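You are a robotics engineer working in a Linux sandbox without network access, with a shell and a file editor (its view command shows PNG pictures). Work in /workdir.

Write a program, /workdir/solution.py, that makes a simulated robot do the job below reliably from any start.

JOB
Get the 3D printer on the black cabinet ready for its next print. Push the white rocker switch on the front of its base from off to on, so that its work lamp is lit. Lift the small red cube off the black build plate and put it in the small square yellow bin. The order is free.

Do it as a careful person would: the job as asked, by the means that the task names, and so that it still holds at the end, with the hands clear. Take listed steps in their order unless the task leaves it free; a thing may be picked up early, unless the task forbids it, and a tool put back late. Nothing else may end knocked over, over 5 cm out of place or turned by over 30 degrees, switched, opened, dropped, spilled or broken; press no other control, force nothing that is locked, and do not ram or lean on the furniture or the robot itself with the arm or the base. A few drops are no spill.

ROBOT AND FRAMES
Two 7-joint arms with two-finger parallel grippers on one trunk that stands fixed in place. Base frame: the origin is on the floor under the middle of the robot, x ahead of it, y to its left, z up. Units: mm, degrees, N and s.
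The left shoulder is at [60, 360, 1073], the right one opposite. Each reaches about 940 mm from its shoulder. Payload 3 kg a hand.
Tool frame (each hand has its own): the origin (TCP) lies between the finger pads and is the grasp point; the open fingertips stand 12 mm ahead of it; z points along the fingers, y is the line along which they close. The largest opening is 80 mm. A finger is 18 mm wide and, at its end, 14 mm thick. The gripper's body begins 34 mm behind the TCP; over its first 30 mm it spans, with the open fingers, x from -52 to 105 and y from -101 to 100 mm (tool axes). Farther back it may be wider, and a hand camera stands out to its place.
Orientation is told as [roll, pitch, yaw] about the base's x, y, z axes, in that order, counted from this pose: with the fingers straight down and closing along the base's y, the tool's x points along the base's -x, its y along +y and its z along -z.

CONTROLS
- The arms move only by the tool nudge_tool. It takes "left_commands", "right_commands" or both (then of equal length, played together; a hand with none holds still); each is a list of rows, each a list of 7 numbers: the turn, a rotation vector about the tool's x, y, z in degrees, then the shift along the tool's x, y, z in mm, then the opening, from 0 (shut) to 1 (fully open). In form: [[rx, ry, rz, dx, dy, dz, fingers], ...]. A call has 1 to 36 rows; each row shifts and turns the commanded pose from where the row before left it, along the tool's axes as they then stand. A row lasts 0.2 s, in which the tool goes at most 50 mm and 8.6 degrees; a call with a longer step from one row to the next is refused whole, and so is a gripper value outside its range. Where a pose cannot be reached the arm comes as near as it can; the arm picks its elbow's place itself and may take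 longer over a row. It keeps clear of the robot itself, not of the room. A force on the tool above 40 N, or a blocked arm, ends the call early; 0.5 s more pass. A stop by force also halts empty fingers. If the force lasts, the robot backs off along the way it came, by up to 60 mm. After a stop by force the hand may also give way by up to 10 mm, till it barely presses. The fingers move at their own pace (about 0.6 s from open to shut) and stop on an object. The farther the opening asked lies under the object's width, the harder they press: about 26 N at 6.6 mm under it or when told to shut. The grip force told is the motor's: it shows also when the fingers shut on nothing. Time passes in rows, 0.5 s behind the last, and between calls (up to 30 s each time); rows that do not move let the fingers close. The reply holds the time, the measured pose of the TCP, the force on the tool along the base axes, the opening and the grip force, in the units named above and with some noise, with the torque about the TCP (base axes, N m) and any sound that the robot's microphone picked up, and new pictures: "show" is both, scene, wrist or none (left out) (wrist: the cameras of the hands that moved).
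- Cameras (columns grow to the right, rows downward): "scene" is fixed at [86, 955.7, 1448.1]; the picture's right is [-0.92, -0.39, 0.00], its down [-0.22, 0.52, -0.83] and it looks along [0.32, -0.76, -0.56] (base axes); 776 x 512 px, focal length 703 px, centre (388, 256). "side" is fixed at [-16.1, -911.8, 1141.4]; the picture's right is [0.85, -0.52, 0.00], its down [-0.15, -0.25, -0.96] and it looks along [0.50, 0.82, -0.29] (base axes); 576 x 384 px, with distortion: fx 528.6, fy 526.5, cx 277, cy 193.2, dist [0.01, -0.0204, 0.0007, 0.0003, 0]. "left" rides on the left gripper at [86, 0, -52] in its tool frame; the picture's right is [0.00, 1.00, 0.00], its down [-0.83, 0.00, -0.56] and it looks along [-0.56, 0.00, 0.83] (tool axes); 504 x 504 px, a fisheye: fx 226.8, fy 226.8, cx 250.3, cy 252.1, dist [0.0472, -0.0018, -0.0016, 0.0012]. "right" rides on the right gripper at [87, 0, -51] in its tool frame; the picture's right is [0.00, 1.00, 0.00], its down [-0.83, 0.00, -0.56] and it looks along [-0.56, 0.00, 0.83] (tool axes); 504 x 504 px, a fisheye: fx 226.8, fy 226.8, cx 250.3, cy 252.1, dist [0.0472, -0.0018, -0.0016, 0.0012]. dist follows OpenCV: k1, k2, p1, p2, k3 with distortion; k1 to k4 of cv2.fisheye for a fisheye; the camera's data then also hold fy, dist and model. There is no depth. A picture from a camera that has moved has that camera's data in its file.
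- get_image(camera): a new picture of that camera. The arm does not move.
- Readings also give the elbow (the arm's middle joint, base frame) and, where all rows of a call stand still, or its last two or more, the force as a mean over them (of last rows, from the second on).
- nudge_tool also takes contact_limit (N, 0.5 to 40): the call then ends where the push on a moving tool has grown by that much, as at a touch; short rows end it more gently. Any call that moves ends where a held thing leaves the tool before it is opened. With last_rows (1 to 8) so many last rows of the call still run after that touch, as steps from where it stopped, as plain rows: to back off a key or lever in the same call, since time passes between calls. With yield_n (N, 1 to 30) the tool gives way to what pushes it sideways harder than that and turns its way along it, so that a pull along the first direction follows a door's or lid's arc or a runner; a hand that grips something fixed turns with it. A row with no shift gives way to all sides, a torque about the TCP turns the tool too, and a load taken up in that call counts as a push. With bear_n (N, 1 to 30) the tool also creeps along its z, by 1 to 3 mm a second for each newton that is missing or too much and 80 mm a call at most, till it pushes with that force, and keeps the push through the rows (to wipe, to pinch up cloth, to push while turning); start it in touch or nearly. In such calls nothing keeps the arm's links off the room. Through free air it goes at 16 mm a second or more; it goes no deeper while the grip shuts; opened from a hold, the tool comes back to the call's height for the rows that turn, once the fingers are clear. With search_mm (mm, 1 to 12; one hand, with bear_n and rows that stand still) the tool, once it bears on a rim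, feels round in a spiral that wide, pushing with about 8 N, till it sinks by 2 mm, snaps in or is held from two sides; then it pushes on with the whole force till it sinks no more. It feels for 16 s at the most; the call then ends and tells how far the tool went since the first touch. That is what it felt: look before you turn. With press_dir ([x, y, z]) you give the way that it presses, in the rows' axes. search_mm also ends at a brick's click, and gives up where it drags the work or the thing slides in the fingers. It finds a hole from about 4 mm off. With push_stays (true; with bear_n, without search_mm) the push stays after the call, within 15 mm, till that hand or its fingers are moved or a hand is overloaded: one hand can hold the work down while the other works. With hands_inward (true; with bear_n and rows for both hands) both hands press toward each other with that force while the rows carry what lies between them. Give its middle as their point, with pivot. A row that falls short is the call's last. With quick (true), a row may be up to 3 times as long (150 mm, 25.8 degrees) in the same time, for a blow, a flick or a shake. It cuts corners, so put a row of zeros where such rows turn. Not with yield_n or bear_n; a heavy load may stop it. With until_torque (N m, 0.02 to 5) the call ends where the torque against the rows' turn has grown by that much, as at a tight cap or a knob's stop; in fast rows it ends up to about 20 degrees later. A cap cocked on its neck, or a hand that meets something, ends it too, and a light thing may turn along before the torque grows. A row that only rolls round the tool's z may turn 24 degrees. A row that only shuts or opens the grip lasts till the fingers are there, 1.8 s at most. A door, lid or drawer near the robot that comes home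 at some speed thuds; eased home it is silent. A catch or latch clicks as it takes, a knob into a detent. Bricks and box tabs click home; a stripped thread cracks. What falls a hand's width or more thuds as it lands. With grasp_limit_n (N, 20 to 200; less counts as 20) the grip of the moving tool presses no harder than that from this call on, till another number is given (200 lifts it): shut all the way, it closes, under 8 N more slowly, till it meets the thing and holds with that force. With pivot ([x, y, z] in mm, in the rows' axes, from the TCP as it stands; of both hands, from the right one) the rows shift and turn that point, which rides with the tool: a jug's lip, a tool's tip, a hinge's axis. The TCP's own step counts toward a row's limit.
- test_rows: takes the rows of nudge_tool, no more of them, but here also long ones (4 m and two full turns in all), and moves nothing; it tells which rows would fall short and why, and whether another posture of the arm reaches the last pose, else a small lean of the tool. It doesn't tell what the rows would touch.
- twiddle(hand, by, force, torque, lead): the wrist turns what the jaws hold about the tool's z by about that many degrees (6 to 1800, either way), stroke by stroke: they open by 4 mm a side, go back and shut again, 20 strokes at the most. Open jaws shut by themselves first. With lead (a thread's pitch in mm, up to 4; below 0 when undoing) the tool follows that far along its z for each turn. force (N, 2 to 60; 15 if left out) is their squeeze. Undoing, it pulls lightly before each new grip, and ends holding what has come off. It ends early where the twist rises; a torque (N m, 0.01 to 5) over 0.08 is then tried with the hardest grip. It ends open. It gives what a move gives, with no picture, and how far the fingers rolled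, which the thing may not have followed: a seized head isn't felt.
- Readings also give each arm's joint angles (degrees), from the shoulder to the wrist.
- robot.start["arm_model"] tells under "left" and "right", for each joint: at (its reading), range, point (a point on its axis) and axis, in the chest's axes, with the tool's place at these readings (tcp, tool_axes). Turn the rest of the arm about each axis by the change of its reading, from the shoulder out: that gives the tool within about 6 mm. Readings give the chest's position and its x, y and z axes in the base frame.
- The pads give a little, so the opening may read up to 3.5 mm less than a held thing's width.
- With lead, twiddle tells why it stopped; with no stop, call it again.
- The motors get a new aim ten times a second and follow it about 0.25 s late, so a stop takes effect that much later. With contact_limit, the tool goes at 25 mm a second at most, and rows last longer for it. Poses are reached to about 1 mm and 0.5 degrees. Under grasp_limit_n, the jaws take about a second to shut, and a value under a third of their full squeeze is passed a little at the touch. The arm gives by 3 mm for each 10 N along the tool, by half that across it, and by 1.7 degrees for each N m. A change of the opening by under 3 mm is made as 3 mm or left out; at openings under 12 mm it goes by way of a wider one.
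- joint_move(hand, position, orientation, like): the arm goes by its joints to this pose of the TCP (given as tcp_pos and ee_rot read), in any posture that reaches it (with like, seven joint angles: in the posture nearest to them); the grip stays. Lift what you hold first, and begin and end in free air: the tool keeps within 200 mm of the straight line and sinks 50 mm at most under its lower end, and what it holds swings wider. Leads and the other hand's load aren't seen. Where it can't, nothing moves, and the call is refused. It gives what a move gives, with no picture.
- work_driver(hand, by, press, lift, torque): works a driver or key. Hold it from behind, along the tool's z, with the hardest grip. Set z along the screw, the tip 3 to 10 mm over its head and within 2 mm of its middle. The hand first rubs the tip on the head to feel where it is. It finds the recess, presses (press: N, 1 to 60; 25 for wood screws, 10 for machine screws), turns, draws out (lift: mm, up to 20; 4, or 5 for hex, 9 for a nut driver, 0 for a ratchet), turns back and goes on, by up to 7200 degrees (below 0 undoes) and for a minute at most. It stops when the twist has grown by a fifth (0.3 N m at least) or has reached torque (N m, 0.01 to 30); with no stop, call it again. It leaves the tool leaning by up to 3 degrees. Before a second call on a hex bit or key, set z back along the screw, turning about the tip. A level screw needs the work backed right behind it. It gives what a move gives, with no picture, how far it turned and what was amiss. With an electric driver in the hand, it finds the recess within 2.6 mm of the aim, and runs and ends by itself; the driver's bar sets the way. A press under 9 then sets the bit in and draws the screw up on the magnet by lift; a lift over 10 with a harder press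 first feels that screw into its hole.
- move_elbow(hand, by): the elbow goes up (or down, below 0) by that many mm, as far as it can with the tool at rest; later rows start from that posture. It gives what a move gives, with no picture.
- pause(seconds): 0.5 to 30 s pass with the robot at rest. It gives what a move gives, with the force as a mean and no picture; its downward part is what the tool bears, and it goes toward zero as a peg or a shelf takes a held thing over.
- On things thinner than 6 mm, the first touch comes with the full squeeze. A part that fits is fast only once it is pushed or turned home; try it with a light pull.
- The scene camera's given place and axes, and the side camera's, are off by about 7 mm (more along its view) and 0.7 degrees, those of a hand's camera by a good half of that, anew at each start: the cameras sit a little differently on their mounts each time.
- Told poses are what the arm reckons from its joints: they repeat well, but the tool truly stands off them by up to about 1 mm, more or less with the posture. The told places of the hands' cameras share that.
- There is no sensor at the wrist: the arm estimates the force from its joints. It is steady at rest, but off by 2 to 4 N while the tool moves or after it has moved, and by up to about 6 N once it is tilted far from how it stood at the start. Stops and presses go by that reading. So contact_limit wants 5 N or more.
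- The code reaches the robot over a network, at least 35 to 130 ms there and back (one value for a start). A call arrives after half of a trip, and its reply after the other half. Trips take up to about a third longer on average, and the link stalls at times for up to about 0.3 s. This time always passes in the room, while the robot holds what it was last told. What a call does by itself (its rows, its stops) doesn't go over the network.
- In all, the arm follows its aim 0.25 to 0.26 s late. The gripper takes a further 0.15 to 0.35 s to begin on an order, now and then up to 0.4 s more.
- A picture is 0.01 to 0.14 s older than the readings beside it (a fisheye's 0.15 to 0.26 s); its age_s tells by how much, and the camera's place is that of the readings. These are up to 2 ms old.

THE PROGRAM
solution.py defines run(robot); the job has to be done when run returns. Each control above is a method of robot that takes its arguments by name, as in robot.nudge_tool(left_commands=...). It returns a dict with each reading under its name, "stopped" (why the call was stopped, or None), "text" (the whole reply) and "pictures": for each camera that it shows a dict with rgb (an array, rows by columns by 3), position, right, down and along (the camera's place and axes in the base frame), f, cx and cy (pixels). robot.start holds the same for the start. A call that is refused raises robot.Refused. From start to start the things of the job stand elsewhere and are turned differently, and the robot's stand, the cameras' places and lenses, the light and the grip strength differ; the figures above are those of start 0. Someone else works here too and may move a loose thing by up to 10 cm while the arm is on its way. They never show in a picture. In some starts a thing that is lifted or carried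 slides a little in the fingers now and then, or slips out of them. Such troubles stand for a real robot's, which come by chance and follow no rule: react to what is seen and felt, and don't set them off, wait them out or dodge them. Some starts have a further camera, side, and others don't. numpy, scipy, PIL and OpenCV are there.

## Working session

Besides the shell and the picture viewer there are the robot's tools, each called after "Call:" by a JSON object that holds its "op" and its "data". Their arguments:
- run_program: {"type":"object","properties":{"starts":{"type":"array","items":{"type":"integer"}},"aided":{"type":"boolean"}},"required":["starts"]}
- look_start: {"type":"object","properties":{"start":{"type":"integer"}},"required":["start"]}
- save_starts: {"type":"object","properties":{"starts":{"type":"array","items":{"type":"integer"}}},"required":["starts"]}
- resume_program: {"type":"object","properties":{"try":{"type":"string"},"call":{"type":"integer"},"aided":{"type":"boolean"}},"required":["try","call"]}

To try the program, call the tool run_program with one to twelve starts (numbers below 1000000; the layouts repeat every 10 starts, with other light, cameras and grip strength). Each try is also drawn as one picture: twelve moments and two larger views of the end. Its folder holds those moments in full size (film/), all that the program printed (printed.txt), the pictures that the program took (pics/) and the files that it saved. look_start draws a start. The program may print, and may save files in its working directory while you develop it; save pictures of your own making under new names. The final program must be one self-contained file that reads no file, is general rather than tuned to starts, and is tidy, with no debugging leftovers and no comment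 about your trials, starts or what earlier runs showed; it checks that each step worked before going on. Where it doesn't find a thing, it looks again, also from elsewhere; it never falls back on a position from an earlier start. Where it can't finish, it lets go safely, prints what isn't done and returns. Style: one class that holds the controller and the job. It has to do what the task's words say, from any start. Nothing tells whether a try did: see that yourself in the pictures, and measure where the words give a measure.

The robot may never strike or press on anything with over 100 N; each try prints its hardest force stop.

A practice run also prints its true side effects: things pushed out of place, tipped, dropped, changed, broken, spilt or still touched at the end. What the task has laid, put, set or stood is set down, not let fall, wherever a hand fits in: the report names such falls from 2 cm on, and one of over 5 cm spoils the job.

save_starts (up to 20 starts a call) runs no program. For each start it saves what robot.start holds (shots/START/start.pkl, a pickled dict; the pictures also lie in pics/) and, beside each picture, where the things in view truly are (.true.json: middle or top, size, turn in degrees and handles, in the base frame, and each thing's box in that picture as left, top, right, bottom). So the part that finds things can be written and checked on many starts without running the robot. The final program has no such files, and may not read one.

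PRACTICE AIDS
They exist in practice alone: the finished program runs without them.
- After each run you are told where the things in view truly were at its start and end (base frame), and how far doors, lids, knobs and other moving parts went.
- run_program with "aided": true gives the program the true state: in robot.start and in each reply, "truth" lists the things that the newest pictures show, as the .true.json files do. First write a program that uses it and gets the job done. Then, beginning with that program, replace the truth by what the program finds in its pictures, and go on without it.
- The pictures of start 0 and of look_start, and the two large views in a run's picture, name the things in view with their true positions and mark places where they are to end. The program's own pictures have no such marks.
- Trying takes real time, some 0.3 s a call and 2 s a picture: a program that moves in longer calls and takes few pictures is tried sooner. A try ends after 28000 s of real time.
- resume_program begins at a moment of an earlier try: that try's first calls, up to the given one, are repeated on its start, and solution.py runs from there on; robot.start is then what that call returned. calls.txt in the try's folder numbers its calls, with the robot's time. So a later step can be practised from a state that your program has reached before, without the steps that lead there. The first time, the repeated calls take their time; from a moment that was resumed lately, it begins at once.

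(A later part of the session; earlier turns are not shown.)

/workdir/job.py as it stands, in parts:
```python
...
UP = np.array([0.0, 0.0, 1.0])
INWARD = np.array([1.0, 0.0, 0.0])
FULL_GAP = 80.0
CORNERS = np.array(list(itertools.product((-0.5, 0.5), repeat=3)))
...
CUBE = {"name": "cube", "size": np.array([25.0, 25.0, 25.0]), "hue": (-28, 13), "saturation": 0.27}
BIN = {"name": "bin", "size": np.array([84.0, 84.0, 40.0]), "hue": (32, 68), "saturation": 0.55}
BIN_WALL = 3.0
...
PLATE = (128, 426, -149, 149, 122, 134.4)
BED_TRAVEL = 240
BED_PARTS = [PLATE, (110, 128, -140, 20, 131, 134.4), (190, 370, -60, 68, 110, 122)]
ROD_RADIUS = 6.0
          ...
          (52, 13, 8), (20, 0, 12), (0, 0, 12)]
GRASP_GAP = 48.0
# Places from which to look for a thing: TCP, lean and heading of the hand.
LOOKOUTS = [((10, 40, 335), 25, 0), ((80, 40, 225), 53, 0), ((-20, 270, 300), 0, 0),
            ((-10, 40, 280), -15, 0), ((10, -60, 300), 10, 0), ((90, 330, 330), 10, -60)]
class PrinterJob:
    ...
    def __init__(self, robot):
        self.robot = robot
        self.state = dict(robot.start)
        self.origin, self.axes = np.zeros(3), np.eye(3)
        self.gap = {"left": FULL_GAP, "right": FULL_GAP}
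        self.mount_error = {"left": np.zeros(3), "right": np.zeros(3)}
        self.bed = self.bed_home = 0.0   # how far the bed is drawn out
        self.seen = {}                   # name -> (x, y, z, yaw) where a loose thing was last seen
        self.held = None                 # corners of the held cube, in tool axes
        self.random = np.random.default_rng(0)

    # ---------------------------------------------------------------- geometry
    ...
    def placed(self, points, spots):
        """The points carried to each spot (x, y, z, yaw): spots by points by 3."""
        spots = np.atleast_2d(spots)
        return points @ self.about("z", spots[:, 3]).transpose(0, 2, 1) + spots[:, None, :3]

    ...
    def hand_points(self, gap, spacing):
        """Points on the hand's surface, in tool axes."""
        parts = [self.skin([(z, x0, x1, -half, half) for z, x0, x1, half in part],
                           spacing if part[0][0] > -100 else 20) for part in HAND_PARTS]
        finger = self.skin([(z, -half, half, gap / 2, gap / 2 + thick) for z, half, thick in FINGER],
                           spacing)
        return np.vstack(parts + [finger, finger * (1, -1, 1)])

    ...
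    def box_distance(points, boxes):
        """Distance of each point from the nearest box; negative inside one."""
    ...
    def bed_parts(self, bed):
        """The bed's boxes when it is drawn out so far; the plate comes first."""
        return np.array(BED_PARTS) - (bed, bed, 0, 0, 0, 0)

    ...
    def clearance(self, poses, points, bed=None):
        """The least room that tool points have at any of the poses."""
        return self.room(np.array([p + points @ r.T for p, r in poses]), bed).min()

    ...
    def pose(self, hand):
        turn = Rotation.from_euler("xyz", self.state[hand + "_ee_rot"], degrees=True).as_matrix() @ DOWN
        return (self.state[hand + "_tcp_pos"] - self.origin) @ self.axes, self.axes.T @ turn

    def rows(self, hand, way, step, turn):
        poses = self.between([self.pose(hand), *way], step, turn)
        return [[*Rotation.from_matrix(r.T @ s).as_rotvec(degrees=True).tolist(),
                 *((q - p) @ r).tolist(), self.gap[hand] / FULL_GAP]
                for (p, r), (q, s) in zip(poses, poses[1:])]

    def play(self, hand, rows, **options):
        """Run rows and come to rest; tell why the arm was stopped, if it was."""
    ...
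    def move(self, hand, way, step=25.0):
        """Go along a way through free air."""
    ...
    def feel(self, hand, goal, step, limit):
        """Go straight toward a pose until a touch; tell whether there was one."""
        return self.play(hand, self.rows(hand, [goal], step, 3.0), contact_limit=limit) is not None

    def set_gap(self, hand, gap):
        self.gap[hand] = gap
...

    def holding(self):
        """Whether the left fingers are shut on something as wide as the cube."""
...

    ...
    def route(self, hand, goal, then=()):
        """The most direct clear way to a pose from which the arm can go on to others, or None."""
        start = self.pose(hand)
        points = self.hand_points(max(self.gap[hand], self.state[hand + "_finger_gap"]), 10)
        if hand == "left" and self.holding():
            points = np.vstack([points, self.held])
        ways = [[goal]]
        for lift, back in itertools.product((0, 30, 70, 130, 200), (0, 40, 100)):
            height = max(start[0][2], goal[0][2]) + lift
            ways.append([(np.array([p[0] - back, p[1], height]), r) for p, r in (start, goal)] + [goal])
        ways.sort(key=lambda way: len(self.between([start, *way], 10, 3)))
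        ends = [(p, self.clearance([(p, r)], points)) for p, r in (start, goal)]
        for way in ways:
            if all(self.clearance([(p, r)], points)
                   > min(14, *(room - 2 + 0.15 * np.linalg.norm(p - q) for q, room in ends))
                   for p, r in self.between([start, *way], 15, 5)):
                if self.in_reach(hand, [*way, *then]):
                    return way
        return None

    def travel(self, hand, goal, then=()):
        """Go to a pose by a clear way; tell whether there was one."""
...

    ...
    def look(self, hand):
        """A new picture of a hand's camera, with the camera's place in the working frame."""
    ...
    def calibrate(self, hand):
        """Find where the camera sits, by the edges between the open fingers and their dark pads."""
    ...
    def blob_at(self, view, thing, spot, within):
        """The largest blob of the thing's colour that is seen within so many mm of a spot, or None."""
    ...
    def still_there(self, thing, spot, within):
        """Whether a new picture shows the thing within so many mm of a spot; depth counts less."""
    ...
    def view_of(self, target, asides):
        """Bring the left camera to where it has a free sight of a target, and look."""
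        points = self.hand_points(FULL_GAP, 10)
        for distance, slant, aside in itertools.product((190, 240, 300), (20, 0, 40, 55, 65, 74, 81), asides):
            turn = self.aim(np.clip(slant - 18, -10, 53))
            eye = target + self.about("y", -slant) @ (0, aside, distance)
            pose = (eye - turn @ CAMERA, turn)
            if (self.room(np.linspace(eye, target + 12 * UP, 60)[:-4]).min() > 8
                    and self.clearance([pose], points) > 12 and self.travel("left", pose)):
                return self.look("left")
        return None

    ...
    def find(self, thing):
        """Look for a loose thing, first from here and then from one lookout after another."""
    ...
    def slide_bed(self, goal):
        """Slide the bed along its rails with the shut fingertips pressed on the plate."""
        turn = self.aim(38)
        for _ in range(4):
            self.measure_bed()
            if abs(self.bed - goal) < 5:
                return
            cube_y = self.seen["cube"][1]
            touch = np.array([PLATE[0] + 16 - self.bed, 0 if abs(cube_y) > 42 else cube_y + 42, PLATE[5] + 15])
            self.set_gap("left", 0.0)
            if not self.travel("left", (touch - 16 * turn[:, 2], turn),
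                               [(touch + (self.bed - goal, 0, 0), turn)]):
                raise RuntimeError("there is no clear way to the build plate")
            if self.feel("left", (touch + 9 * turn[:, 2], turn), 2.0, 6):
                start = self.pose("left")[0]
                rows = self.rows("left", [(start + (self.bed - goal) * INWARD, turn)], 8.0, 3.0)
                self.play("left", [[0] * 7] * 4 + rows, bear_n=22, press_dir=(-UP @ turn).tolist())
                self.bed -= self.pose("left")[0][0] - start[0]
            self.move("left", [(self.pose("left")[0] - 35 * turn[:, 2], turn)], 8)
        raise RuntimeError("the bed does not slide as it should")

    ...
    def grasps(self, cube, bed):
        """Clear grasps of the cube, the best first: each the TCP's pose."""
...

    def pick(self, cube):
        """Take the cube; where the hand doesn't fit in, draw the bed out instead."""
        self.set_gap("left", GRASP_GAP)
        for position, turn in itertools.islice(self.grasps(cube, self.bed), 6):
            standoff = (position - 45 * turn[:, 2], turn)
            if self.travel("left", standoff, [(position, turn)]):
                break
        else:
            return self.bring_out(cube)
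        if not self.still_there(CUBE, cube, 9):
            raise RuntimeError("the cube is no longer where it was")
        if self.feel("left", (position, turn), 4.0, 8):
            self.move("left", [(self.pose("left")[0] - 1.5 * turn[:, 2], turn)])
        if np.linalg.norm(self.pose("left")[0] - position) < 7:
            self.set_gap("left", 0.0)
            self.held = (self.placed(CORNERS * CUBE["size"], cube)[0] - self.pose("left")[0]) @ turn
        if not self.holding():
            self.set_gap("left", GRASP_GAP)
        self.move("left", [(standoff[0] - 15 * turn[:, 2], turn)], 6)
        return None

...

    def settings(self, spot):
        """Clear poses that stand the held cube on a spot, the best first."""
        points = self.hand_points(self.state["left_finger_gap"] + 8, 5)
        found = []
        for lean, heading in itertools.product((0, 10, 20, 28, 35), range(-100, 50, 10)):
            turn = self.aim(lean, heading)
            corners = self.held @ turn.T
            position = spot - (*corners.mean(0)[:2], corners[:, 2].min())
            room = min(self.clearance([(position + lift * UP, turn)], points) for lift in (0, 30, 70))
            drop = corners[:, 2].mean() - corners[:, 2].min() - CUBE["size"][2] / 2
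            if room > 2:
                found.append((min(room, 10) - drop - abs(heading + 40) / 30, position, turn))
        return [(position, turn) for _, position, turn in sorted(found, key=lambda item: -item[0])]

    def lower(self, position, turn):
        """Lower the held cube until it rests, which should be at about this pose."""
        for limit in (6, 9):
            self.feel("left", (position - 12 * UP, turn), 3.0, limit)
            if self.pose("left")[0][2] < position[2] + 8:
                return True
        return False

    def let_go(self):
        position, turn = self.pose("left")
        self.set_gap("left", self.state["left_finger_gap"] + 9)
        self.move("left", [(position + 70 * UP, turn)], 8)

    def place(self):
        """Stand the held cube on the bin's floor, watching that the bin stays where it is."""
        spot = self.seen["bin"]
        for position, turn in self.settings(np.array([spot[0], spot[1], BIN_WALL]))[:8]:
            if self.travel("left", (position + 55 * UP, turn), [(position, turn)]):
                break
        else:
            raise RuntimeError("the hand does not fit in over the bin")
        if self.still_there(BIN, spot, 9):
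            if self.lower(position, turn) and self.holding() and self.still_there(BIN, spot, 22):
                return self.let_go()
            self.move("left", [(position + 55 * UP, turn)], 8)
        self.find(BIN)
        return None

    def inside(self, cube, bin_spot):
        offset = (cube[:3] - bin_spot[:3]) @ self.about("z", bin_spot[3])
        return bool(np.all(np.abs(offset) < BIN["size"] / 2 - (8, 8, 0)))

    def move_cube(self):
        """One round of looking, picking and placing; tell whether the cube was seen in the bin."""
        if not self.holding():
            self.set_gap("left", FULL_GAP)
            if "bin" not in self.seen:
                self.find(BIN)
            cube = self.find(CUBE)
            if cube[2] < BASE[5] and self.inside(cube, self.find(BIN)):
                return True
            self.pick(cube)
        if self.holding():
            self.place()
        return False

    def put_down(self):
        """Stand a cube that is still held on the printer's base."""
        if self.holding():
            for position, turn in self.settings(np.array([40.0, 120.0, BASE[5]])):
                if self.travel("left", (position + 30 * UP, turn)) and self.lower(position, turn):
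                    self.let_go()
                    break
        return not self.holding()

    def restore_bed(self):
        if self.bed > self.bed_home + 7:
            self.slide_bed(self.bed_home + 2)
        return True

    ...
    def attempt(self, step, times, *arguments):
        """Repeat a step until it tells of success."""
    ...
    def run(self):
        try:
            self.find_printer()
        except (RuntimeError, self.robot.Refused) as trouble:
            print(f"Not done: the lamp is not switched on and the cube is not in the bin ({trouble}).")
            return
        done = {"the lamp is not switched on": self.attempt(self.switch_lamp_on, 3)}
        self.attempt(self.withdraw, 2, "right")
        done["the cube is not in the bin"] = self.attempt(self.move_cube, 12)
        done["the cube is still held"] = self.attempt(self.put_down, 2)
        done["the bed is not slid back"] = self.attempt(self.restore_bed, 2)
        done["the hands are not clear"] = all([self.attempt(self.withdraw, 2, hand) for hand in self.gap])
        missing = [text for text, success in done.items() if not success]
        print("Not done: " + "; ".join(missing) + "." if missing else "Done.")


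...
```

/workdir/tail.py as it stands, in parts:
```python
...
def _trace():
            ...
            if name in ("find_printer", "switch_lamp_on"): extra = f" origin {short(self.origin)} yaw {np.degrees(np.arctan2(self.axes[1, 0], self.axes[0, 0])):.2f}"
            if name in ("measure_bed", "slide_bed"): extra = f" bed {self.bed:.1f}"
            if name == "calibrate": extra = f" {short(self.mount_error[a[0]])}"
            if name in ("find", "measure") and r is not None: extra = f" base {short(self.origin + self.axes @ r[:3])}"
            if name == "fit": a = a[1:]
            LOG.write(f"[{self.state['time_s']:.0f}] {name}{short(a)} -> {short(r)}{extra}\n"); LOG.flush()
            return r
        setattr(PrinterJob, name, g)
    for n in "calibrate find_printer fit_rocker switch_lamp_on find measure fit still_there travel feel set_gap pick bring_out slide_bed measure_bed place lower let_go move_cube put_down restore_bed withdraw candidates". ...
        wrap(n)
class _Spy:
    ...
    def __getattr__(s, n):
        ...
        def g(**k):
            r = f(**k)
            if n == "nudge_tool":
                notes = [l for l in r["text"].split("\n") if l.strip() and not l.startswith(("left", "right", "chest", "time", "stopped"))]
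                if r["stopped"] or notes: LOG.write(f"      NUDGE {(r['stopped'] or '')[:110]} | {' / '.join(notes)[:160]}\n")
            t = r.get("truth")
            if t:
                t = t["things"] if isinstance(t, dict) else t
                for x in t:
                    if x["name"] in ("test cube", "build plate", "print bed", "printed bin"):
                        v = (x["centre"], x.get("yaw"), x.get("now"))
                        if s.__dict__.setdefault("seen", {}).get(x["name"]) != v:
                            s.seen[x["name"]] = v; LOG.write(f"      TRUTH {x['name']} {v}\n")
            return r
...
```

View /workdir/v/a.png

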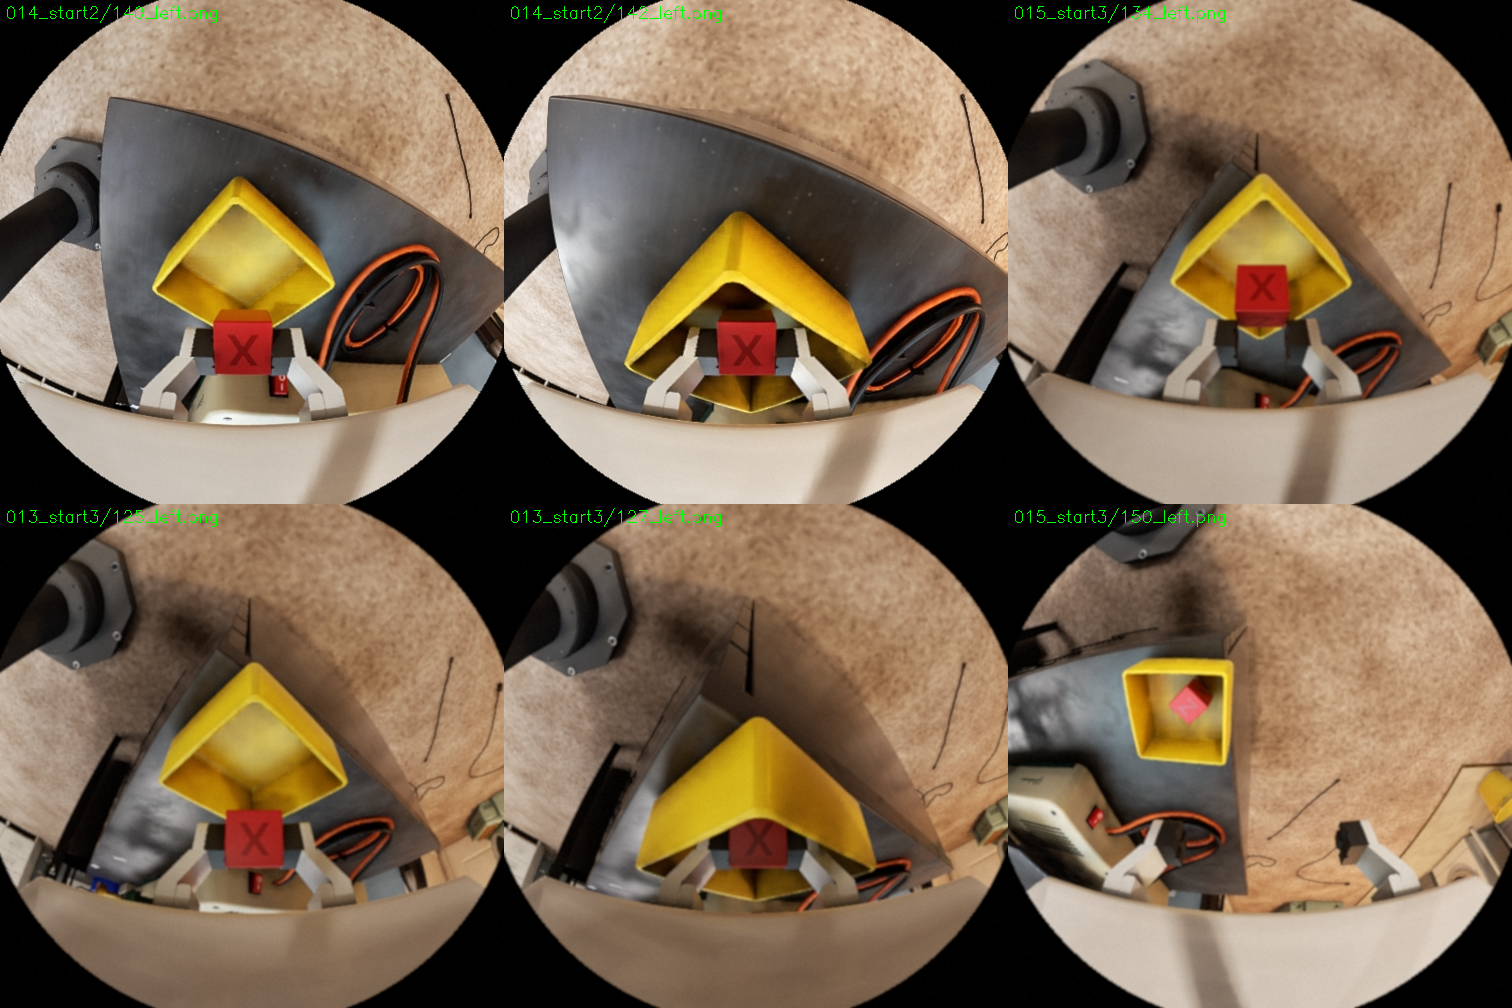

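```bash
cd /workdir && python - <<'E'
s=open('job.py').read()
def rep(a,b):
    global s
    assert s.count(a)==1,(s.count(a),a)
    s=s.replace(a,b)
def between(a,b,new):
    global s
    i=s.index(a);j=s.index(b,i);s=s[:i]+new+s[j:]
rep('''        self.bed = self.bed_home = 0.0   # how far the bed is drawn out
''','''        self.bed = 0.0                   # how far the bed is drawn out
''')
rep('''        self.held = None                 # corners of the held cube, in tool axes
''','''        self.held = None                 # corners of the held cube, in tool axes
        self.regrasps = 0
''')
rep('''BED_TRAVEL = 240
''','''BED_HOME, BED_TRAVEL = 5, 240  # how far the bed is drawn out: just short of its rear stop, and at most
''')
rep('''GRASP_GAP = 48.0
''','''GRASP_GAP = 48.0
SLACK = 20.0  # how much lower than reckoned a held cube may hang
''')
rep('''            points = np.vstack([points, self.held])
''','''            points = np.vstack([points, self.held, self.held - SLACK * UP @ goal[1]])
''')
between('''            if abs(self.bed - goal) < 5:''','''        raise RuntimeError("the bed does not slide''','''            if abs(self.bed - goal) < 8:
                return
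            stroke = (self.bed - goal) * INWARD
            cube_y = self.seen["cube"][1]
            touch = np.array([PLATE[0] + 16 - self.bed, 0 if abs(cube_y) > 42 else cube_y + 42, PLATE[5] + 15])
            self.set_gap("left", 0.0)
            if not self.travel("left", (touch - 16 * turn[:, 2], turn), [(touch + stroke, turn)]):
                raise RuntimeError("there is no clear way to the build plate")
            if self.feel("left", (touch + 9 * turn[:, 2], turn), 2.0, 6):
                start = self.pose("left")[0]
                if not self.play("left", self.rows("left", [(start - 8 * UP, turn)], 2.0, 3.0)):
                    self.feel("left", (self.pose("left")[0] + stroke, turn), 5.0, 16)
                self.bed -= self.pose("left")[0][0] - start[0]
                self.play("left", self.rows("left", [(self.pose("left")[0] + 14 * UP, turn)], 4.0, 3.0))
            self.move("left", [(self.pose("left")[0] - 25 * turn[:, 2], turn)], 8)
''')
between('''    def pick(self, cube):''','''    def settings(self, spot):''','''    def way_out(self, position, turn):
        """Where the steepest clear lift from a grasp ends."""
        points = self.hand_points(self.state["left_finger_gap"], 4)
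        for share in (0, 0.3, 0.6):
            lift = 55 * ((1 - share) * UP - share * turn[:, 2])
            if all(self.clearance([(position + part * lift, turn)], points) > 3 + 5 * part
                   for part in np.linspace(0.2, 1, 5)):
                return position + lift
        return position - 60 * turn[:, 2]

    def grip_is_firm(self):
        """Whether the held cube is still seen where the fingers took it."""
        position, turn = self.pose("left")
        return self.blob_at(self.look("left"), CUBE, position + turn @ self.held.mean(0), 9) is not None

    def pick(self, cube):
        """Take the cube and lift it; where the hand doesn't fit in, slide the bed instead."""
        for position, turn in itertools.islice(self.grasps(cube, self.bed), 6):
            standoff = (position - 45 * turn[:, 2], turn)
            if self.travel("left", standoff, [(position, turn)]):
                break
        else:
            self.bring_out(cube)
            return
        if not self.still_there(CUBE, cube, 9):
            raise RuntimeError("the cube is no longer where it was")
        if self.feel("left", (position, turn), 4.0, 8):
            self.move("left", [(self.pose("left")[0] - 1.5 * turn[:, 2], turn)])
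        reached = self.pose("left")[0]
        if np.linalg.norm(reached - position) < 7:
            self.set_gap("left", 0.0)
            self.held = (self.placed(CORNERS * CUBE["size"], cube)[0] - reached) @ turn
        if self.holding():
            standoff = (self.way_out(reached, turn), turn)
            self.move("left", [standoff], 6)
            if self.regrasps >= 3 or self.grip_is_firm():
                return
            self.regrasps += 1
            self.feel("left", (reached, turn), 3.0, 6)
        self.set_gap("left", GRASP_GAP)
        self.move("left", [standoff], 6)
        raise RuntimeError("the cube did not sit well in the fingers")

    def bring_out(self, cube):
        """Slide the bed to where the cube can be grasped with room to spare."""
        rides = self.box_distance(cube[:3], self.bed_parts(self.bed)[0]) < CUBE["size"][2] * 0.7
        for bed in np.arange(self.bed + 25, BED_TRAVEL, 20) if rides else [BED_HOME]:
            if abs(bed - self.bed) > 8 and any(self.grasps(cube + (rides * (self.bed - bed), 0, 0, 0), bed)):
                self.slide_bed(min(bed + 50, BED_TRAVEL) if rides else bed)
                return
        raise RuntimeError("the hand does not fit in beside the cube")

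''')
between('''    def lower(self, position, turn):''','''    def inside(self, cube''','''    def lower(self, position, turn):
        """Lower the held cube until it rests; tell whether that is at about this pose."""
        for limit in (6, 9):
            self.feel("left", (position - 12 * UP, turn), 3.0, limit)
            if self.pose("left")[0][2] < position[2] + SLACK + 5 or not self.holding():
                return True
        return False

    def let_go(self):
        position, turn = self.pose("left")
        if self.holding():
            self.set_gap("left", self.state["left_finger_gap"] + 9)
        self.move("left", [(position + 70 * UP, turn)], 8)

    def place(self):
        """Stand the held cube on the bin's floor, watching that the bin stays where it is."""
        spot = self.seen["bin"]
        for position, turn in self.settings(np.array([spot[0], spot[1], BIN_WALL]))[:8]:
            above = (position + (BIN["size"][2] + SLACK + 10) * UP, turn)
            if self.travel("left", above, [(position, turn)]):
                break
        else:
            raise RuntimeError("the hand does not fit in over the bin")
        if self.still_there(BIN, spot, 9):
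            if self.lower(position, turn) and self.still_there(BIN, spot, 22):
                self.let_go()
                return
            self.move("left", [above], 8)
        self.find(BIN)

''')
rep('''            self.set_gap("left", FULL_GAP)
            if "bin" not in''','''            self.set_gap("left", GRASP_GAP)
            if "bin" not in''')
rep('''        if self.bed > self.bed_home + 7:
            self.slide_bed(self.bed_home + 2)
''','''        if self.bed > BED_HOME + 8:
            self.slide_bed(BED_HOME)
''')
rep("self.attempt(self.move_cube, 12)","self.attempt(self.move_cube, 20)")
rep("(position + 30 * UP, turn)) and self.lower","(position + 45 * UP, turn)) and self.lower")
rep('''        """Bring the left camera to where it has a free sight of a target, and look."""
        points = self.hand_points(FULL_GAP, 10)''','''        """Bring the left camera to where it has a free sight of a target, and look."""
        points = self.hand_points(GRASP_GAP, 10)''')
open('job.py','w').write(s)
t=open('tail.py').read()
t=t.replace('withdraw candidates"','withdraw candidates grip_is_firm way_out"').replace('''not l.startswith(("left", "right", "chest", "time", "stopped"))''','''not l.startswith(("left", "right", "chest", "time", "stop"))''')
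open('tail.py','w').write(t)
E
cat job.py tail.py > solution.py
cat > lg.sh <<'E'
#!/bin/bash
# short log
grep -v "^\[[0-9]*\] \(travel.*True\|candidates\|measure\[\|set_gap\|withdraw\|put_down\|calibrate.*True\|move_cube\[\] -> False\|place\[\] -> \|let_go\|pick.*-> None\|lower\|bring_out.*None\)\|\] fit\[\|force on the tool changed" runs/$1/log.txt | cut -c1-${2:-170}
E
chmod +x lg.sh
```

```text
(no output)
```

Call:
{"op": "run_program", "data": {"starts": [4,5,6,7], "aided": true}}

```text
start 4: the program ran to its end; ended at 88 s after 71 calls; force stops 0; side effects: none; picture: runs/019_start4/film.png
truly, at the start (base frame, mm): three-d printer light switch middle [575.0, -200.0, 651.0], turned to -12.0 degrees (shut -12.0, open 12.0); test cube middle [763.0, -70.0, 747.0], turned -90.0 degrees; printed bin middle [606.0, 263.0, 620.0], turned -10.0 degrees; print head cable middle [727.0, -25.0, 905.0]; print head middle [716.0, -220.0, 831.0], slid to -0.0 (shut -14.0, open 280.0); filament feed tube middle [744.0, -352.0, 1018.0]; three-d printer print button middle [596.0, -286.0, 665.0], slid to -0.0 (shut 0.0, open 3.0); three-d printer file button middle [596.0, -324.0, 665.0], slid to -0.0 (shut 0.0, open 3.0); three-d printer heat button middle [578.0, -286.0, 649.0], slid to -0.0 (shut 0.0, open 3.0); three-d printer purge button middle [578.0, -324.0, 649.0], slid to -0.0 (shut 0.0, open 3.0); filament dryer dry button middle [721.0, -447.0, 812.0], slid to -0.0 (shut 0.0, open 3.0); tape scrap middle [476.0, -237.0, 600.0], turned -15.0 degrees; three-d printer belt knob middle [491.0, -66.0, 672.0], turned to 135.0 degrees (shut 0.0, open 270.0); masking tape roll middle [533.0, -400.0, 620.0], turned 60.0 degrees; printer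 gantry middle [787.0, 8.0, 814.0], slid to -0.0 (shut -16.0, open 240.0); soldering mat middle [455.0, -608.0, 763.0], turned -89.0 degrees
truly, at the end (base frame, mm): three-d printer light switch middle [577.0, -200.0, 651.0], turned to 12.0 degrees (shut -12.0, open 12.0); test cube middle [614.0, 255.0, 616.0], turned -140.0 degrees; printed bin middle [606.0, 263.0, 620.0], turned -10.0 degrees; filament feed tube middle [744.0, -352.0, 1018.0]; soldering mat middle [455.0, -608.0, 763.0], turned -89.0 degrees; print head middle [716.0, -220.0, 831.0], slid to -0.0 (shut -14.0, open 280.0); three-d printer file button middle [596.0, -324.0, 665.0], slid to -0.0 (shut 0.0, open 3.0); filament dryer dry button middle [721.0, -447.0, 812.0], slid to -0.0 (shut 0.0, open 3.0); three-d printer print button middle [596.0, -286.0, 665.0], slid to -0.0 (shut 0.0, open 3.0); three-d printer purge button middle [578.0, -324.0, 649.0], slid to -0.0 (shut 0.0, open 3.0); magnetic hook middle [363.0, -436.0, 621.0], turned -180.0 degrees; three-d printer heat button middle [578.0, -286.0, 649.0], slid to -0.0 (shut 0.0, open 3.0); masking tape roll middle [533.0, -400.0, 620.0], turned 60.0 degrees; tape scrap middle [476.0, -237.0, 600.0], turned -15.0 degrees; magnetic hook middle [327.0, -468.0, 596.0], turned -90.0 degrees; three-d printer belt knob middle [491.0, -66.0, 672.0], turned to 135.0 degrees (shut 0.0, open 270.0)
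truly, parts that move: three-d printer light switch turns from -12 (shut) to 12 (open) degrees: -12 at the start, -12 to 12 on the way, 12 at the end; print head slides from -14 (shut) to 280 (open) mm: -0 at the start, -0 to -0 on the way, -0 at the end; three-d printer print button slides from 0 (shut) to 3 (open) mm: -0 at the start, -0 to -0 on the way, -0 at the end; three-d printer file button slides from 0 (shut) to 3 (open) mm: -0 at the start, -0 to -0 on the way, -0 at the end; three-d printer heat button slides from 0 (shut) to 3 (open) mm: -0 at the start, -0 to -0 on the way, -0 at the end; three-d printer purge button slides from 0 (shut) to 3 (open) mm: -0 at the start, -0 to -0 on the way, -0 at the end; filament dryer dry button slides from 0 (shut) to 3 (open) mm: -0 at the start, -0 to -0 on the way, -0 at the end; three-d printer belt knob turns from 0 (shut) to 270 (open) degrees: 135 at the start, 135 to 135 on the way, 135 at the end
Done.

start 5: the program ran to its end; ended at 1436 s after 2250 calls; force stops 0; side effects: none; picture: runs/019_start5/film.png
truly, at the start (base frame, mm): three-d printer light switch middle [575.0, -150.0, 651.0], turned to -12.0 degrees (shut -12.0, open 12.0); test cube middle [763.0, -20.0, 747.0], turned -90.0 degrees; printed bin middle [622.0, 322.0, 620.0], turned 95.0 degrees; print head cable middle [727.0, 25.0, 905.0]; filament feed tube middle [744.0, -302.0, 1018.0]; print head middle [716.0, -170.0, 831.0], slid to -0.0 (shut -14.0, open 280.0); printer gantry middle [787.0, 58.0, 814.0], slid to -0.0 (shut -16.0, open 240.0); filament dryer dry button middle [721.0, -397.0, 812.0], slid to -0.0 (shut 0.0, open 3.0); three-d printer print button middle [596.0, -236.0, 665.0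], slid to -0.0 (shut 0.0, open 3.0); three-d printer file button middle [596.0, -274.0, 665.0], slid to -0.0 (shut 0.0, open 3.0); three-d printer power switch middle [650.0, 186.0, 646.0], turned to 12.0 degrees (shut -12.0, open 12.0); three-d printer heat button middle [578.0, -236.0, 649.0], slid to -0.0 (shut 0.0, open 3.0); three-d printer purge button middle [578.0, -274.0, 649.0], slid to -0.0 (shut 0.0, open 3.0); soldering mat middle [455.0, -558.0, 763.0], turned -89.0 degrees; black camera lead middle [734.0, 269.0, 642.0]; masking tape roll middle [533.0, -350.0, 620.0], turned 60.0 degrees
truly, at the end (base frame, mm): three-d printer light switch middle [577.0, -150.0, 651.0], turned to 12.0 degrees (shut -12.0, open 12.0); test cube middle [625.0, 322.0, 616.0], turned -130.0 degrees; printed bin middle [623.0, 322.0, 620.0], turned 95.0 degrees; soldering mat middle [455.0, -558.0, 763.0], turned -89.0 degrees; filament feed tube middle [744.0, -302.0, 1018.0]; magnetic hook middle [327.0, -430.0, 651.0], turned -90.0 degrees; filament dryer dry button middle [721.0, -397.0, 812.0], slid to -0.0 (shut 0.0, open 3.0); magnetic hook middle [363.0, -386.0, 621.0], turned 180.0 degrees; print head middle [716.0, -170.0, 831.0], slid to -0.0 (shut -14.0, open 280.0); three-d printer file button middle [596.0, -274.0, 665.0], slid to -0.0 (shut 0.0, open 3.0); three-d printer purge button middle [578.0, -274.0, 649.0], slid to -0.0 (shut 0.0, open 3.0); three-d printer print button middle [596.0, -236.0, 665.0], slid to -0.0 (shut 0.0, open 3.0); masking tape roll middle [533.0, -350.0, 620.0], turned 60.0 degrees; three-d printer heat button middle [578.0, -236.0, 649.0], slid to -0.0 (shut 0.0, open 3.0); magnetic hook middle [327.0, -418.0, 596.0], turned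 -90.0 degrees; tape scrap middle [476.0, -187.0, 600.0], turned -15.0 degrees
truly, parts that move: three-d printer light switch turns from -12 (shut) to 12 (open) degrees: -12 at the start, -12 to 12 on the way, 12 at the end; print head slides from -14 (shut) to 280 (open) mm: -0 at the start, -0 to -0 on the way, -0 at the end; printer gantry slides from -16 (shut) to 240 (open) mm: -0 at the start, -0 to -0 on the way, -0 at the end; filament dryer dry button slides from 0 (shut) to 3 (open) mm: -0 at the start, -0 to -0 on the way, -0 at the end; three-d printer print button slides from 0 (shut) to 3 (open) mm: -0 at the start, -0 to -0 on the way, -0 at the end; three-d printer file button slides from 0 (shut) to 3 (open) mm: -0 at the start, -0 to -0 on the way, -0 at the end; three-d printer power switch turns from -12 (shut) to 12 (open) degrees: 12 at the start, 12 to 12 on the way, 12 at the end; three-d printer heat button slides from 0 (shut) to 3 (open) mm: -0 at the start, -0 to -0 on the way, -0 at the end
move_cube: the cube is no longer where it was
move_cube: the cube was not found
move_cube: the cube was not found
move_cube: the cube was not found
move_cube: the cube was not found
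move_cube: the cube was not found
move_cube: the cube was not found
move_cube: the cube was not found
move_cube: the cube was not found
move_cube: the cube was not found
move_cube: the cube was not found
move_cube: the cube was not found
move_cube: the cube was not found
move_cube: the cube was not found
move_cube: the cube was not found
move_cube: the cube was not found
move_cube: the cube was not found
move_cube: the cube was not found
Not done: the cube is not in the bin.

start 6: the program ran to its end; ended at 87 s after 74 calls; force stops 0; side effects: none; picture: runs/019_start6/film.png
truly, at the start (base frame, mm): three-d printer light switch middle [575.0, -200.0, 651.0], turned to -12.0 degrees (shut -12.0, open 12.0); test cube middle [763.0, -70.0, 747.0], turned -90.0 degrees; printed bin middle [605.0, 234.0, 620.0], turned 31.0 degrees; print head cable middle [727.0, -25.0, 905.0]; filament feed tube middle [744.0, -352.0, 1018.0]; printer gantry middle [787.0, 8.0, 814.0], slid to -0.0 (shut -16.0, open 240.0); print head middle [716.0, -220.0, 831.0], slid to -0.0 (shut -14.0, open 280.0); three-d printer print button middle [596.0, -286.0, 665.0], slid to -0.0 (shut 0.0, open 3.0); three-d printer file button middle [596.0, -324.0, 665.0], slid to -0.0 (shut 0.0, open 3.0); three-d printer heat button middle [578.0, -286.0, 649.0], slid to -0.0 (shut 0.0, open 3.0); three-d printer purge button middle [578.0, -324.0, 649.0], slid to -0.0 (shut 0.0, open 3.0); three-d printer power switch middle [650.0, 136.0, 646.0], turned to 12.0 degrees (shut -12.0, open 12.0); filament dryer dry button middle [721.0, -447.0, 812.0], slid to -0.0 (shut 0.0, open 3.0); tape scrap middle [476.0, -237.0, 600.0], turned -15.0 degrees; three-d printer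 belt knob middle [491.0, -66.0, 672.0], turned to 135.0 degrees (shut 0.0, open 270.0); masking tape roll middle [533.0, -400.0, 620.0], turned 60.0 degrees
truly, at the end (base frame, mm): three-d printer light switch middle [577.0, -200.0, 651.0], turned to 11.9 degrees (shut -12.0, open 12.0); test cube middle [593.0, 234.0, 616.0], turned -101.0 degrees; printed bin middle [606.0, 234.0, 620.0], turned 31.0 degrees; filament feed tube middle [744.0, -352.0, 1018.0]; soldering mat middle [455.0, -608.0, 763.0], turned -89.0 degrees; print head middle [716.0, -220.0, 831.0], slid to -0.0 (shut -14.0, open 280.0); magnetic hook middle [327.0, -480.0, 651.0], turned -90.0 degrees; three-d printer file button middle [596.0, -324.0, 665.0], slid to -0.0 (shut 0.0, open 3.0); filament dryer dry button middle [721.0, -447.0, 812.0], slid to -0.0 (shut 0.0, open 3.0); three-d printer print button middle [596.0, -286.0, 665.0], slid to -0.0 (shut 0.0, open 3.0); three-d printer purge button middle [578.0, -324.0, 649.0], slid to -0.0 (shut 0.0, open 3.0); three-d printer heat button middle [578.0, -286.0, 649.0], slid to -0.0 (shut 0.0, open 3.0); magnetic hook middle [363.0, -436.0, 621.0], turned 180.0 degrees; masking tape roll middle [533.0, -400.0, 620.0], turned 60.0 degrees; tape scrap middle [476.0, -237.0, 600.0], turned -15.0 degrees; three-d printer belt knob middle [491.0, -66.0, 672.0], turned to 135.0 degrees (shut 0.0, open 270.0)
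truly, parts that move: three-d printer light switch turns from -12 (shut) to 12 (open) degrees: -12 at the start, -12 to 11.9 on the way, 11.9 at the end; printer gantry slides from -16 (shut) to 240 (open) mm: -0 at the start, -0 to -0 on the way, -0 at the end; print head slides from -14 (shut) to 280 (open) mm: -0 at the start, -0 to -0 on the way, -0 at the end; three-d printer print button slides from 0 (shut) to 3 (open) mm: -0 at the start, -0 to -0 on the way, -0 at the end; three-d printer file button slides from 0 (shut) to 3 (open) mm: -0 at the start, -0 to -0 on the way, -0 at the end; three-d printer heat button slides from 0 (shut) to 3 (open) mm: -0 at the start, -0 to -0 on the way, -0 at the end; three-d printer purge button slides from 0 (shut) to 3 (open) mm: -0 at the start, -0 to -0 on the way, -0 at the end; three-d printer power switch turns from -12 (shut) to 12 (open) degrees: 12 at the start, 12 to 12 on the way, 12 at the end
Done.

start 7: the program ran to its end; ended at 94 s after 85 calls; force stops 0; side effects: none; picture: runs/019_start7/film.png
truly, at the start (base frame, mm): three-d printer light switch middle [575.0, -200.0, 651.0], turned to -12.0 degrees (shut -12.0, open 12.0); test cube middle [763.0, -70.0, 747.0], turned -90.0 degrees; printed bin middle [532.0, 250.0, 620.0], turned -143.0 degrees; filament feed tube middle [744.0, -352.0, 1018.0]; filament dryer dry button middle [721.0, -447.0, 812.0], slid to -0.0 (shut 0.0, open 3.0); print head middle [716.0, -220.0, 831.0], slid to -0.0 (shut -14.0, open 280.0); three-d printer file button middle [596.0, -324.0, 665.0], slid to -0.0 (shut 0.0, open 3.0); three-d printer print button middle [596.0, -286.0, 665.0], slid to -0.0 (shut 0.0, open 3.0); three-d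 printer purge button middle [578.0, -324.0, 649.0], slid to -0.0 (shut 0.0, open 3.0); print head cable middle [727.0, -25.0, 905.0]; three-d printer heat button middle [578.0, -286.0, 649.0], slid to -0.0 (shut 0.0, open 3.0); masking tape roll middle [533.0, -400.0, 620.0], turned 60.0 degrees; filament dryer heat dial middle [716.0, -607.0, 812.0], turned to 0.0 degrees (shut 0.0, open 120.0); soldering mat middle [455.0, -608.0, 763.0], turned -89.0 degrees; filament spool middle [885.0, -462.0, 879.0], turned -172.0 degrees; purge bin middle [725.0, -312.0, 660.0], turned -90.0 degrees
truly, at the end (base frame, mm): three-d printer light switch middle [577.0, -200.0, 651.0], turned to 12.0 degrees (shut -12.0, open 12.0); test cube middle [547.0, 248.0, 616.0], turned -100.0 degrees; printed bin middle [533.0, 250.0, 620.0], turned -143.0 degrees; filament feed tube middle [744.0, -352.0, 1018.0]; soldering mat middle [455.0, -608.0, 763.0], turned -89.0 degrees; print head middle [716.0, -220.0, 831.0], slid to -0.0 (shut -14.0, open 280.0); magnetic hook middle [327.0, -480.0, 651.0], turned -90.0 degrees; three-d printer file button middle [596.0, -324.0, 665.0], slid to -0.0 (shut 0.0, open 3.0); filament dryer dry button middle [721.0, -447.0, 812.0], slid to -0.0 (shut 0.0, open 3.0); three-d printer print button middle [596.0, -286.0, 665.0], slid to -0.0 (shut 0.0, open 3.0); three-d printer purge button middle [578.0, -324.0, 649.0], slid to -0.0 (shut 0.0, open 3.0); three-d printer heat button middle [578.0, -286.0, 649.0], slid to -0.0 (shut 0.0, open 3.0); magnetic hook middle [363.0, -436.0, 621.0], turned 180.0 degrees; masking tape roll middle [533.0, -400.0, 620.0], turned 60.0 degrees; tape scrap middle [476.0, -237.0, 600.0], turned -15.0 degrees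; magnetic hook middle [327.0, -468.0, 596.0], turned -90.0 degrees
truly, parts that move: three-d printer light switch turns from -12 (shut) to 12 (open) degrees: -12 at the start, -12 to 12 on the way, 12 at the end; filament dryer dry button slides from 0 (shut) to 3 (open) mm: -0 at the start, -0 to -0 on the way, -0 at the end; print head slides from -14 (shut) to 280 (open) mm: -0 at the start, -0 to -0 on the way, -0 at the end; three-d printer file button slides from 0 (shut) to 3 (open) mm: -0 at the start, -0 to -0 on the way, -0 at the end; three-d printer print button slides from 0 (shut) to 3 (open) mm: -0 at the start, -0 to -0 on the way, -0 at the end; three-d printer purge button slides from 0 (shut) to 3 (open) mm: -0 at the start, -0 to -0 on the way, -0 at the end; three-d printer heat button slides from 0 (shut) to 3 (open) mm: -0 at the start, -0 to -0 on the way, -0 at the end; filament dryer heat dial turns from 0 (shut) to 120 (open) degrees: 0 at the start, 0 to 0 on the way, 0 at the end
move_cube: the cube is no longer where it was
Done.
```

```bash
cd /workdir; ./lg.sh 019_start5 150 | head -42; grep -A14 "let_go" runs/019_start5/log.txt | cut -c1-170 | head -18; echo; for s in 4 6 7; do ./lg.sh 019_start$s 150 | grep "origin\|find\[\|feel\|still\|firm\|travel"; echo; done
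```

```text
      TRUTH test cube ([763.0, -20.0, 747.0], -90.0, None)
      TRUTH printed bin ([622.0, 322.0, 620.0], 95.0, None)
[3] find_printer[] -> None origin [576.2, -20.9, 598.6] yaw -0.25
[16] fit_rocker[['view', 'view', 'view'], 15, 0.65] -> [-12.0, [0.8, 0.3, 0.8]]
[28] feel['right', [[-3.0, -130.0, 60.0], 'R8/0'], 1.5, 14] -> True at [[-1.6, -130.0, 69.1], 'R8/0'] gap 0.0 F [2.7, -2.0, 2.0]
[31] fit_rocker[['view'], 3, 0.5] -> [12.0, [1.9, -0.1, -1.9]]
[31] switch_lamp_on[] -> True origin [577.0, -20.6, 600.5] yaw -0.25
[43] find['bin'] -> [46.5, 342.6, 15.9, 3.7] base [625.0, 321.9, 616.4]
      TRUTH build plate ([844.0, -20.0, 733.0], -90.0, None)
      TRUTH print bed ([857.0, -19.0, 725.0], None, 0.0)
[49] find['cube'] -> [185.8, 0.6, 146.9, -1.0] base [762.8, -20.8, 747.4]
      TRUTH test cube ([723.0, -68.0, 747.0], -88.0, None)
[52] still_there['cube', [185.8, 0.6, 146.9, -1.0], 9] -> False
[52] pick[[185.8, 0.6, 146.9, -1.0]] RAISED the cube is no longer where it was
[52] move_cube[] RAISED the cube is no longer where it was
[60] find['cube'] -> [147.6, -47.6, 146.9, 2.7] base [724.4, -68.8, 747.4]
[63] measure_bed[] -> None bed 2.4
      TRUTH test cube ([724.0, -68.0, 747.0], -89.0, None)
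      TRUTH build plate ([842.0, -20.0, 733.0], -90.0, None)
      TRUTH print bed ([856.0, -19.0, 725.0], None, 0.2)
[72] feel['left', [[147.1, 0.0, 142.3], 'R38/0'], 2.0, 6] -> True at [[143.1, 0.6, 149.0], 'R38/0'] gap 0.0 F [2.3, 1.7, 0.6]
      TRUTH build plate ([843.0, -20.0, 733.0], -90.0, None)
      TRUTH print bed ([856.0, -19.0, 725.0], None, 0.1)
      TRUTH test cube ([654.0, -68.0, 747.0], -89.0, None)
      TRUTH build plate ([773.0, -20.0, 733.0], -90.0, None)
      TRUTH print bed ([787.0, -19.0, 725.0], None, 69.4)
[77] feel['left', [[70.5, 0.2, 148.9], 'R38/0'], 5.0, 16] -> False at [[72.9, 0.1, 148.6], 'R38/0'] gap 0.0 F [5.7, 0.8, 15.4]
      TRUTH test cube ([653.0, -68.0, 747.0], -89.0, None)
      TRUTH build plate ([772.0, -20.0, 733.0], -90.0, None)
      TRUTH print bed ([787.0, -19.0, 725.0], None, 69.5)
[82] measure_bed[] -> None bed 74.8
[82] slide_bed[75.0] -> None bed 74.8
[88] find['cube'] -> [76.8, -48.0, 146.9, 1.1] base [653.5, -68.9, 747.4]
[90] still_there['cube', [76.8, -48.0, 146.9, 1.1], 9] -> True
[93] feel['left', [[76.8, -48.0, 153.9], 'R20/1'], 4.0, 8] -> False at [[77.3, -48.2, 154.5], 'R20/1'] gap 48.3 F [1.7, 0.7, 1.9]
      TRUTH test cube ([653.0, -69.0, 747.0], -89.0, None)
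[95] way_out[[77.3, -48.2, 154.5], 'R20/1'] -> [71.7, -48.3, 208.5]
      TRUTH test cube ([647.0, -68.0, 801.0], -89.0, None)
[98] grip_is_firm[] -> True
      TRUTH test cube ([626.0, 321.0, 685.0], -130.0, None)
      TRUTH test cube ([624.0, 323.0, 687.0], -130.0, None)
[107] still_there['bin', [46.5, 342.6, 15.9, 3.7], 9] -> True
[117] let_go[] -> None
[117] place[] -> None
[117] move_cube[] -> False
[118] set_gap['left', 48.0] -> None at [[48.3, 340.9, 97.1], 'R10/-40'] gap 48.1 F [1.5, 1.3, -1.6]
[118] fit['cube', [49.8, 340.4, 12.5, 0.0], [25, 15, 1, 50]] -> [[50.6, 339.7, 11.5, -39.6], 0.49]
[118] candidates['view', 'cube'] -> [[50.6, 339.7, 11.5, -39.6]]
[122] travel['left', [[73.4, 399.7, 141.1], 'R2/0']] -> True
[124] travel['left', [[27.7, 319.7, 141.1], 'R22/0']] -> True
[124] fit['cube', [50.6, 339.7, 11.5, -39.6], [35, 25, 15, 50]] -> [[48.0, 342.4, 13.9, -39.1], 2.18]
[124] measure['cube', [50.6, 339.7, 11.5, -39.6]] -> None
[127] travel['left', [[10.0, 40.0, 335.0], 'R25/0']] -> True
[127] fit['cube', [105.8, -161.0, 146.9, 0.0], [25, 15, 1, 50]] -> [[109.5, -164.1, 145.9, -37.3], 1.74]
[127] fit['cube', [52.0, 345.8, 12.5, 0.0], [25, 15, 1, 50]] -> [[55.3, 349.8, 11.8, -23.4], 0.86]
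[127] candidates['view', 'cube'] -> [[55.3, 349.8, 11.8, -23.4], [109.5, -164.1, 145.9, -37.3]]
[133] travel['left', [[78.1, 409.8, 141.4], 'R2/0']] -> True

[3] find_printer[] -> None origin [575.9, -69.0, 596.1] yaw 0.51
[27] feel['right', [[-3.0, -130.0, 60.0], 'R8/0'], 1.5, 14] -> True at [[-2.5, -130.1, 68.9], 'R8/0'] gap 0.0 F [2.3, 0.7, 0.3]
[29] switch_lamp_on[] -> True origin [575.2, -69.4, 600.0] yaw 0.51
[41] find['bin'] -> [34.6, 333.0, 20.0, -10.6] base [606.9, 263.8, 620.0]
[45] find['cube'] -> [188.8, -0.9, 146.9, 4.3] base [764.0, -68.7, 746.9]
[48] still_there['cube', [188.8, -0.9, 146.9, 4.3], 9] -> True
[52] feel['left', [[177.8, -0.9, 154.9], 'R53/0'], 4.0, 8] -> False at [[176.8, -1.3, 154.7], 'R53/0'] gap 48.0 F [-0.1, 1.7, -0.5]
[56] grip_is_firm[] -> True
[64] still_there['bin', [34.6, 333.0, 20.0, -10.6], 9] -> True
[70] feel['left', [[33.6, 333.5, 23.5], 'R0/-50'], 3.0, 6] -> True at [[33.6, 333.9, 35.7], 'R0/-50'] gap 24.3 F [2.1, 1.1, 0.0]
[70] still_there['bin', [34.6, 333.0, 20.0, -10.6], 22] -> True
[80] find['cube'] -> [42.9, 323.4, 12.5, 36.6] base [615.2, 254.3, 612.5]
[84] find['bin'] -> [34.8, 333.3, 20.0, -10.2] base [607.1, 264.2, 620.0]

[4] find_printer[] -> None origin [575.1, -70.1, 603.4] yaw -0.51
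[28] feel['right', [[-3.0, -130.0, 60.0], 'R8/0'], 1.5, 14] -> True at [[-2.1, -129.6, 69.5], 'R8/0'] gap 0.0 F [0.9, -1.5, 1.7]
[30] switch_lamp_on[] -> True origin [578.0, -71.0, 600.4] yaw -0.51
[41] find['bin'] -> [23.7, 303.8, 20.0, 31.3] base [604.4, 232.6, 620.4]
[48] find['cube'] -> [184.3, 1.7, 146.9, 0.6] base [762.3, -70.9, 747.3]
[50] still_there['cube', [184.3, 1.7, 146.9, 0.6], 9] -> True
[53] feel['left', [[177.3, 1.6, 153.9], 'R53/1'], 4.0, 8] -> False at [[177.8, 1.1, 154.7], 'R54/1'] gap 48.0 F [-1.2, -1.0, -0.8]
[58] grip_is_firm[] -> True
[64] still_there['bin', [23.7, 303.8, 20.0, 31.3], 9] -> True
[70] feel['left', [[24.1, 303.2, 18.8], 'R10/-10'], 3.0, 6] -> True at [[24.4, 302.7, 32.0], 'R10/-10'] gap 25.1 F [-1.8, -0.7, 0.1]
[70] still_there['bin', [23.7, 303.8, 20.0, 31.3], 22] -> True
[79] find['cube'] -> [12.2, 303.6, 12.5, -10.1] base [592.9, 232.5, 612.9]
[82] find['bin'] -> [24.8, 304.8, 20.0, 31.2] base [605.5, 233.6, 620.4]

[4] find_printer[] -> None origin [577.5, -72.0, 595.2] yaw 0.58
[28] feel['right', [[-3.0, -130.0, 60.0], 'R8/0'], 1.5, 14] -> True at [[-3.1, -130.0, 69.3], 'R8/0'] gap 0.0 F [-1.1, -0.8, 3.1]
[30] switch_lamp_on[] -> True origin [574.7, -70.7, 600.1] yaw 0.58
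[42] find['bin'] -> [-38.1, 321.2, 15.8, 36.6] base [533.3, 250.1, 615.9]
[48] find['cube'] -> [189.8, -1.3, 146.9, -0.2] base [764.5, -70.0, 747.0]
[50] still_there['cube', [189.8, -1.3, 146.9, -0.2], 9] -> False
[56] find['cube'] -> [160.4, 53.4, 146.9, -1.5] base [734.5, -15.7, 747.0]
[57] still_there['cube', [160.4, 53.4, 146.9, -1.5], 9] -> True
[60] feel['left', [[155.4, 53.5, 153.9], 'R45/-1'], 4.0, 8] -> False at [[155.9, 53.7, 154.0], 'R45/-1'] gap 48.1 F [-1.7, -1.8, -0.7]
[65] grip_is_firm[] -> True
[72] still_there['bin', [-38.1, 321.2, 15.8, 36.6], 9] -> True
[78] feel['left', [[-36.2, 321.1, 16.9], 'R0/-10'], 3.0, 6] -> True at [[-36.1, 321.3, 29.6], 'R0/-10'] gap 24.9 F [0.3, -1.1, 0.3]
[78] still_there['bin', [-38.1, 321.2, 15.8, 36.6], 22] -> True
[86] find['cube'] -> [-22.0, 318.5, 12.5, -8.9] base [549.4, 247.6, 612.6]
[90] find['bin'] -> [-37.8, 321.0, 20.0, 36.8] base [533.6, 250.0, 620.1]
```

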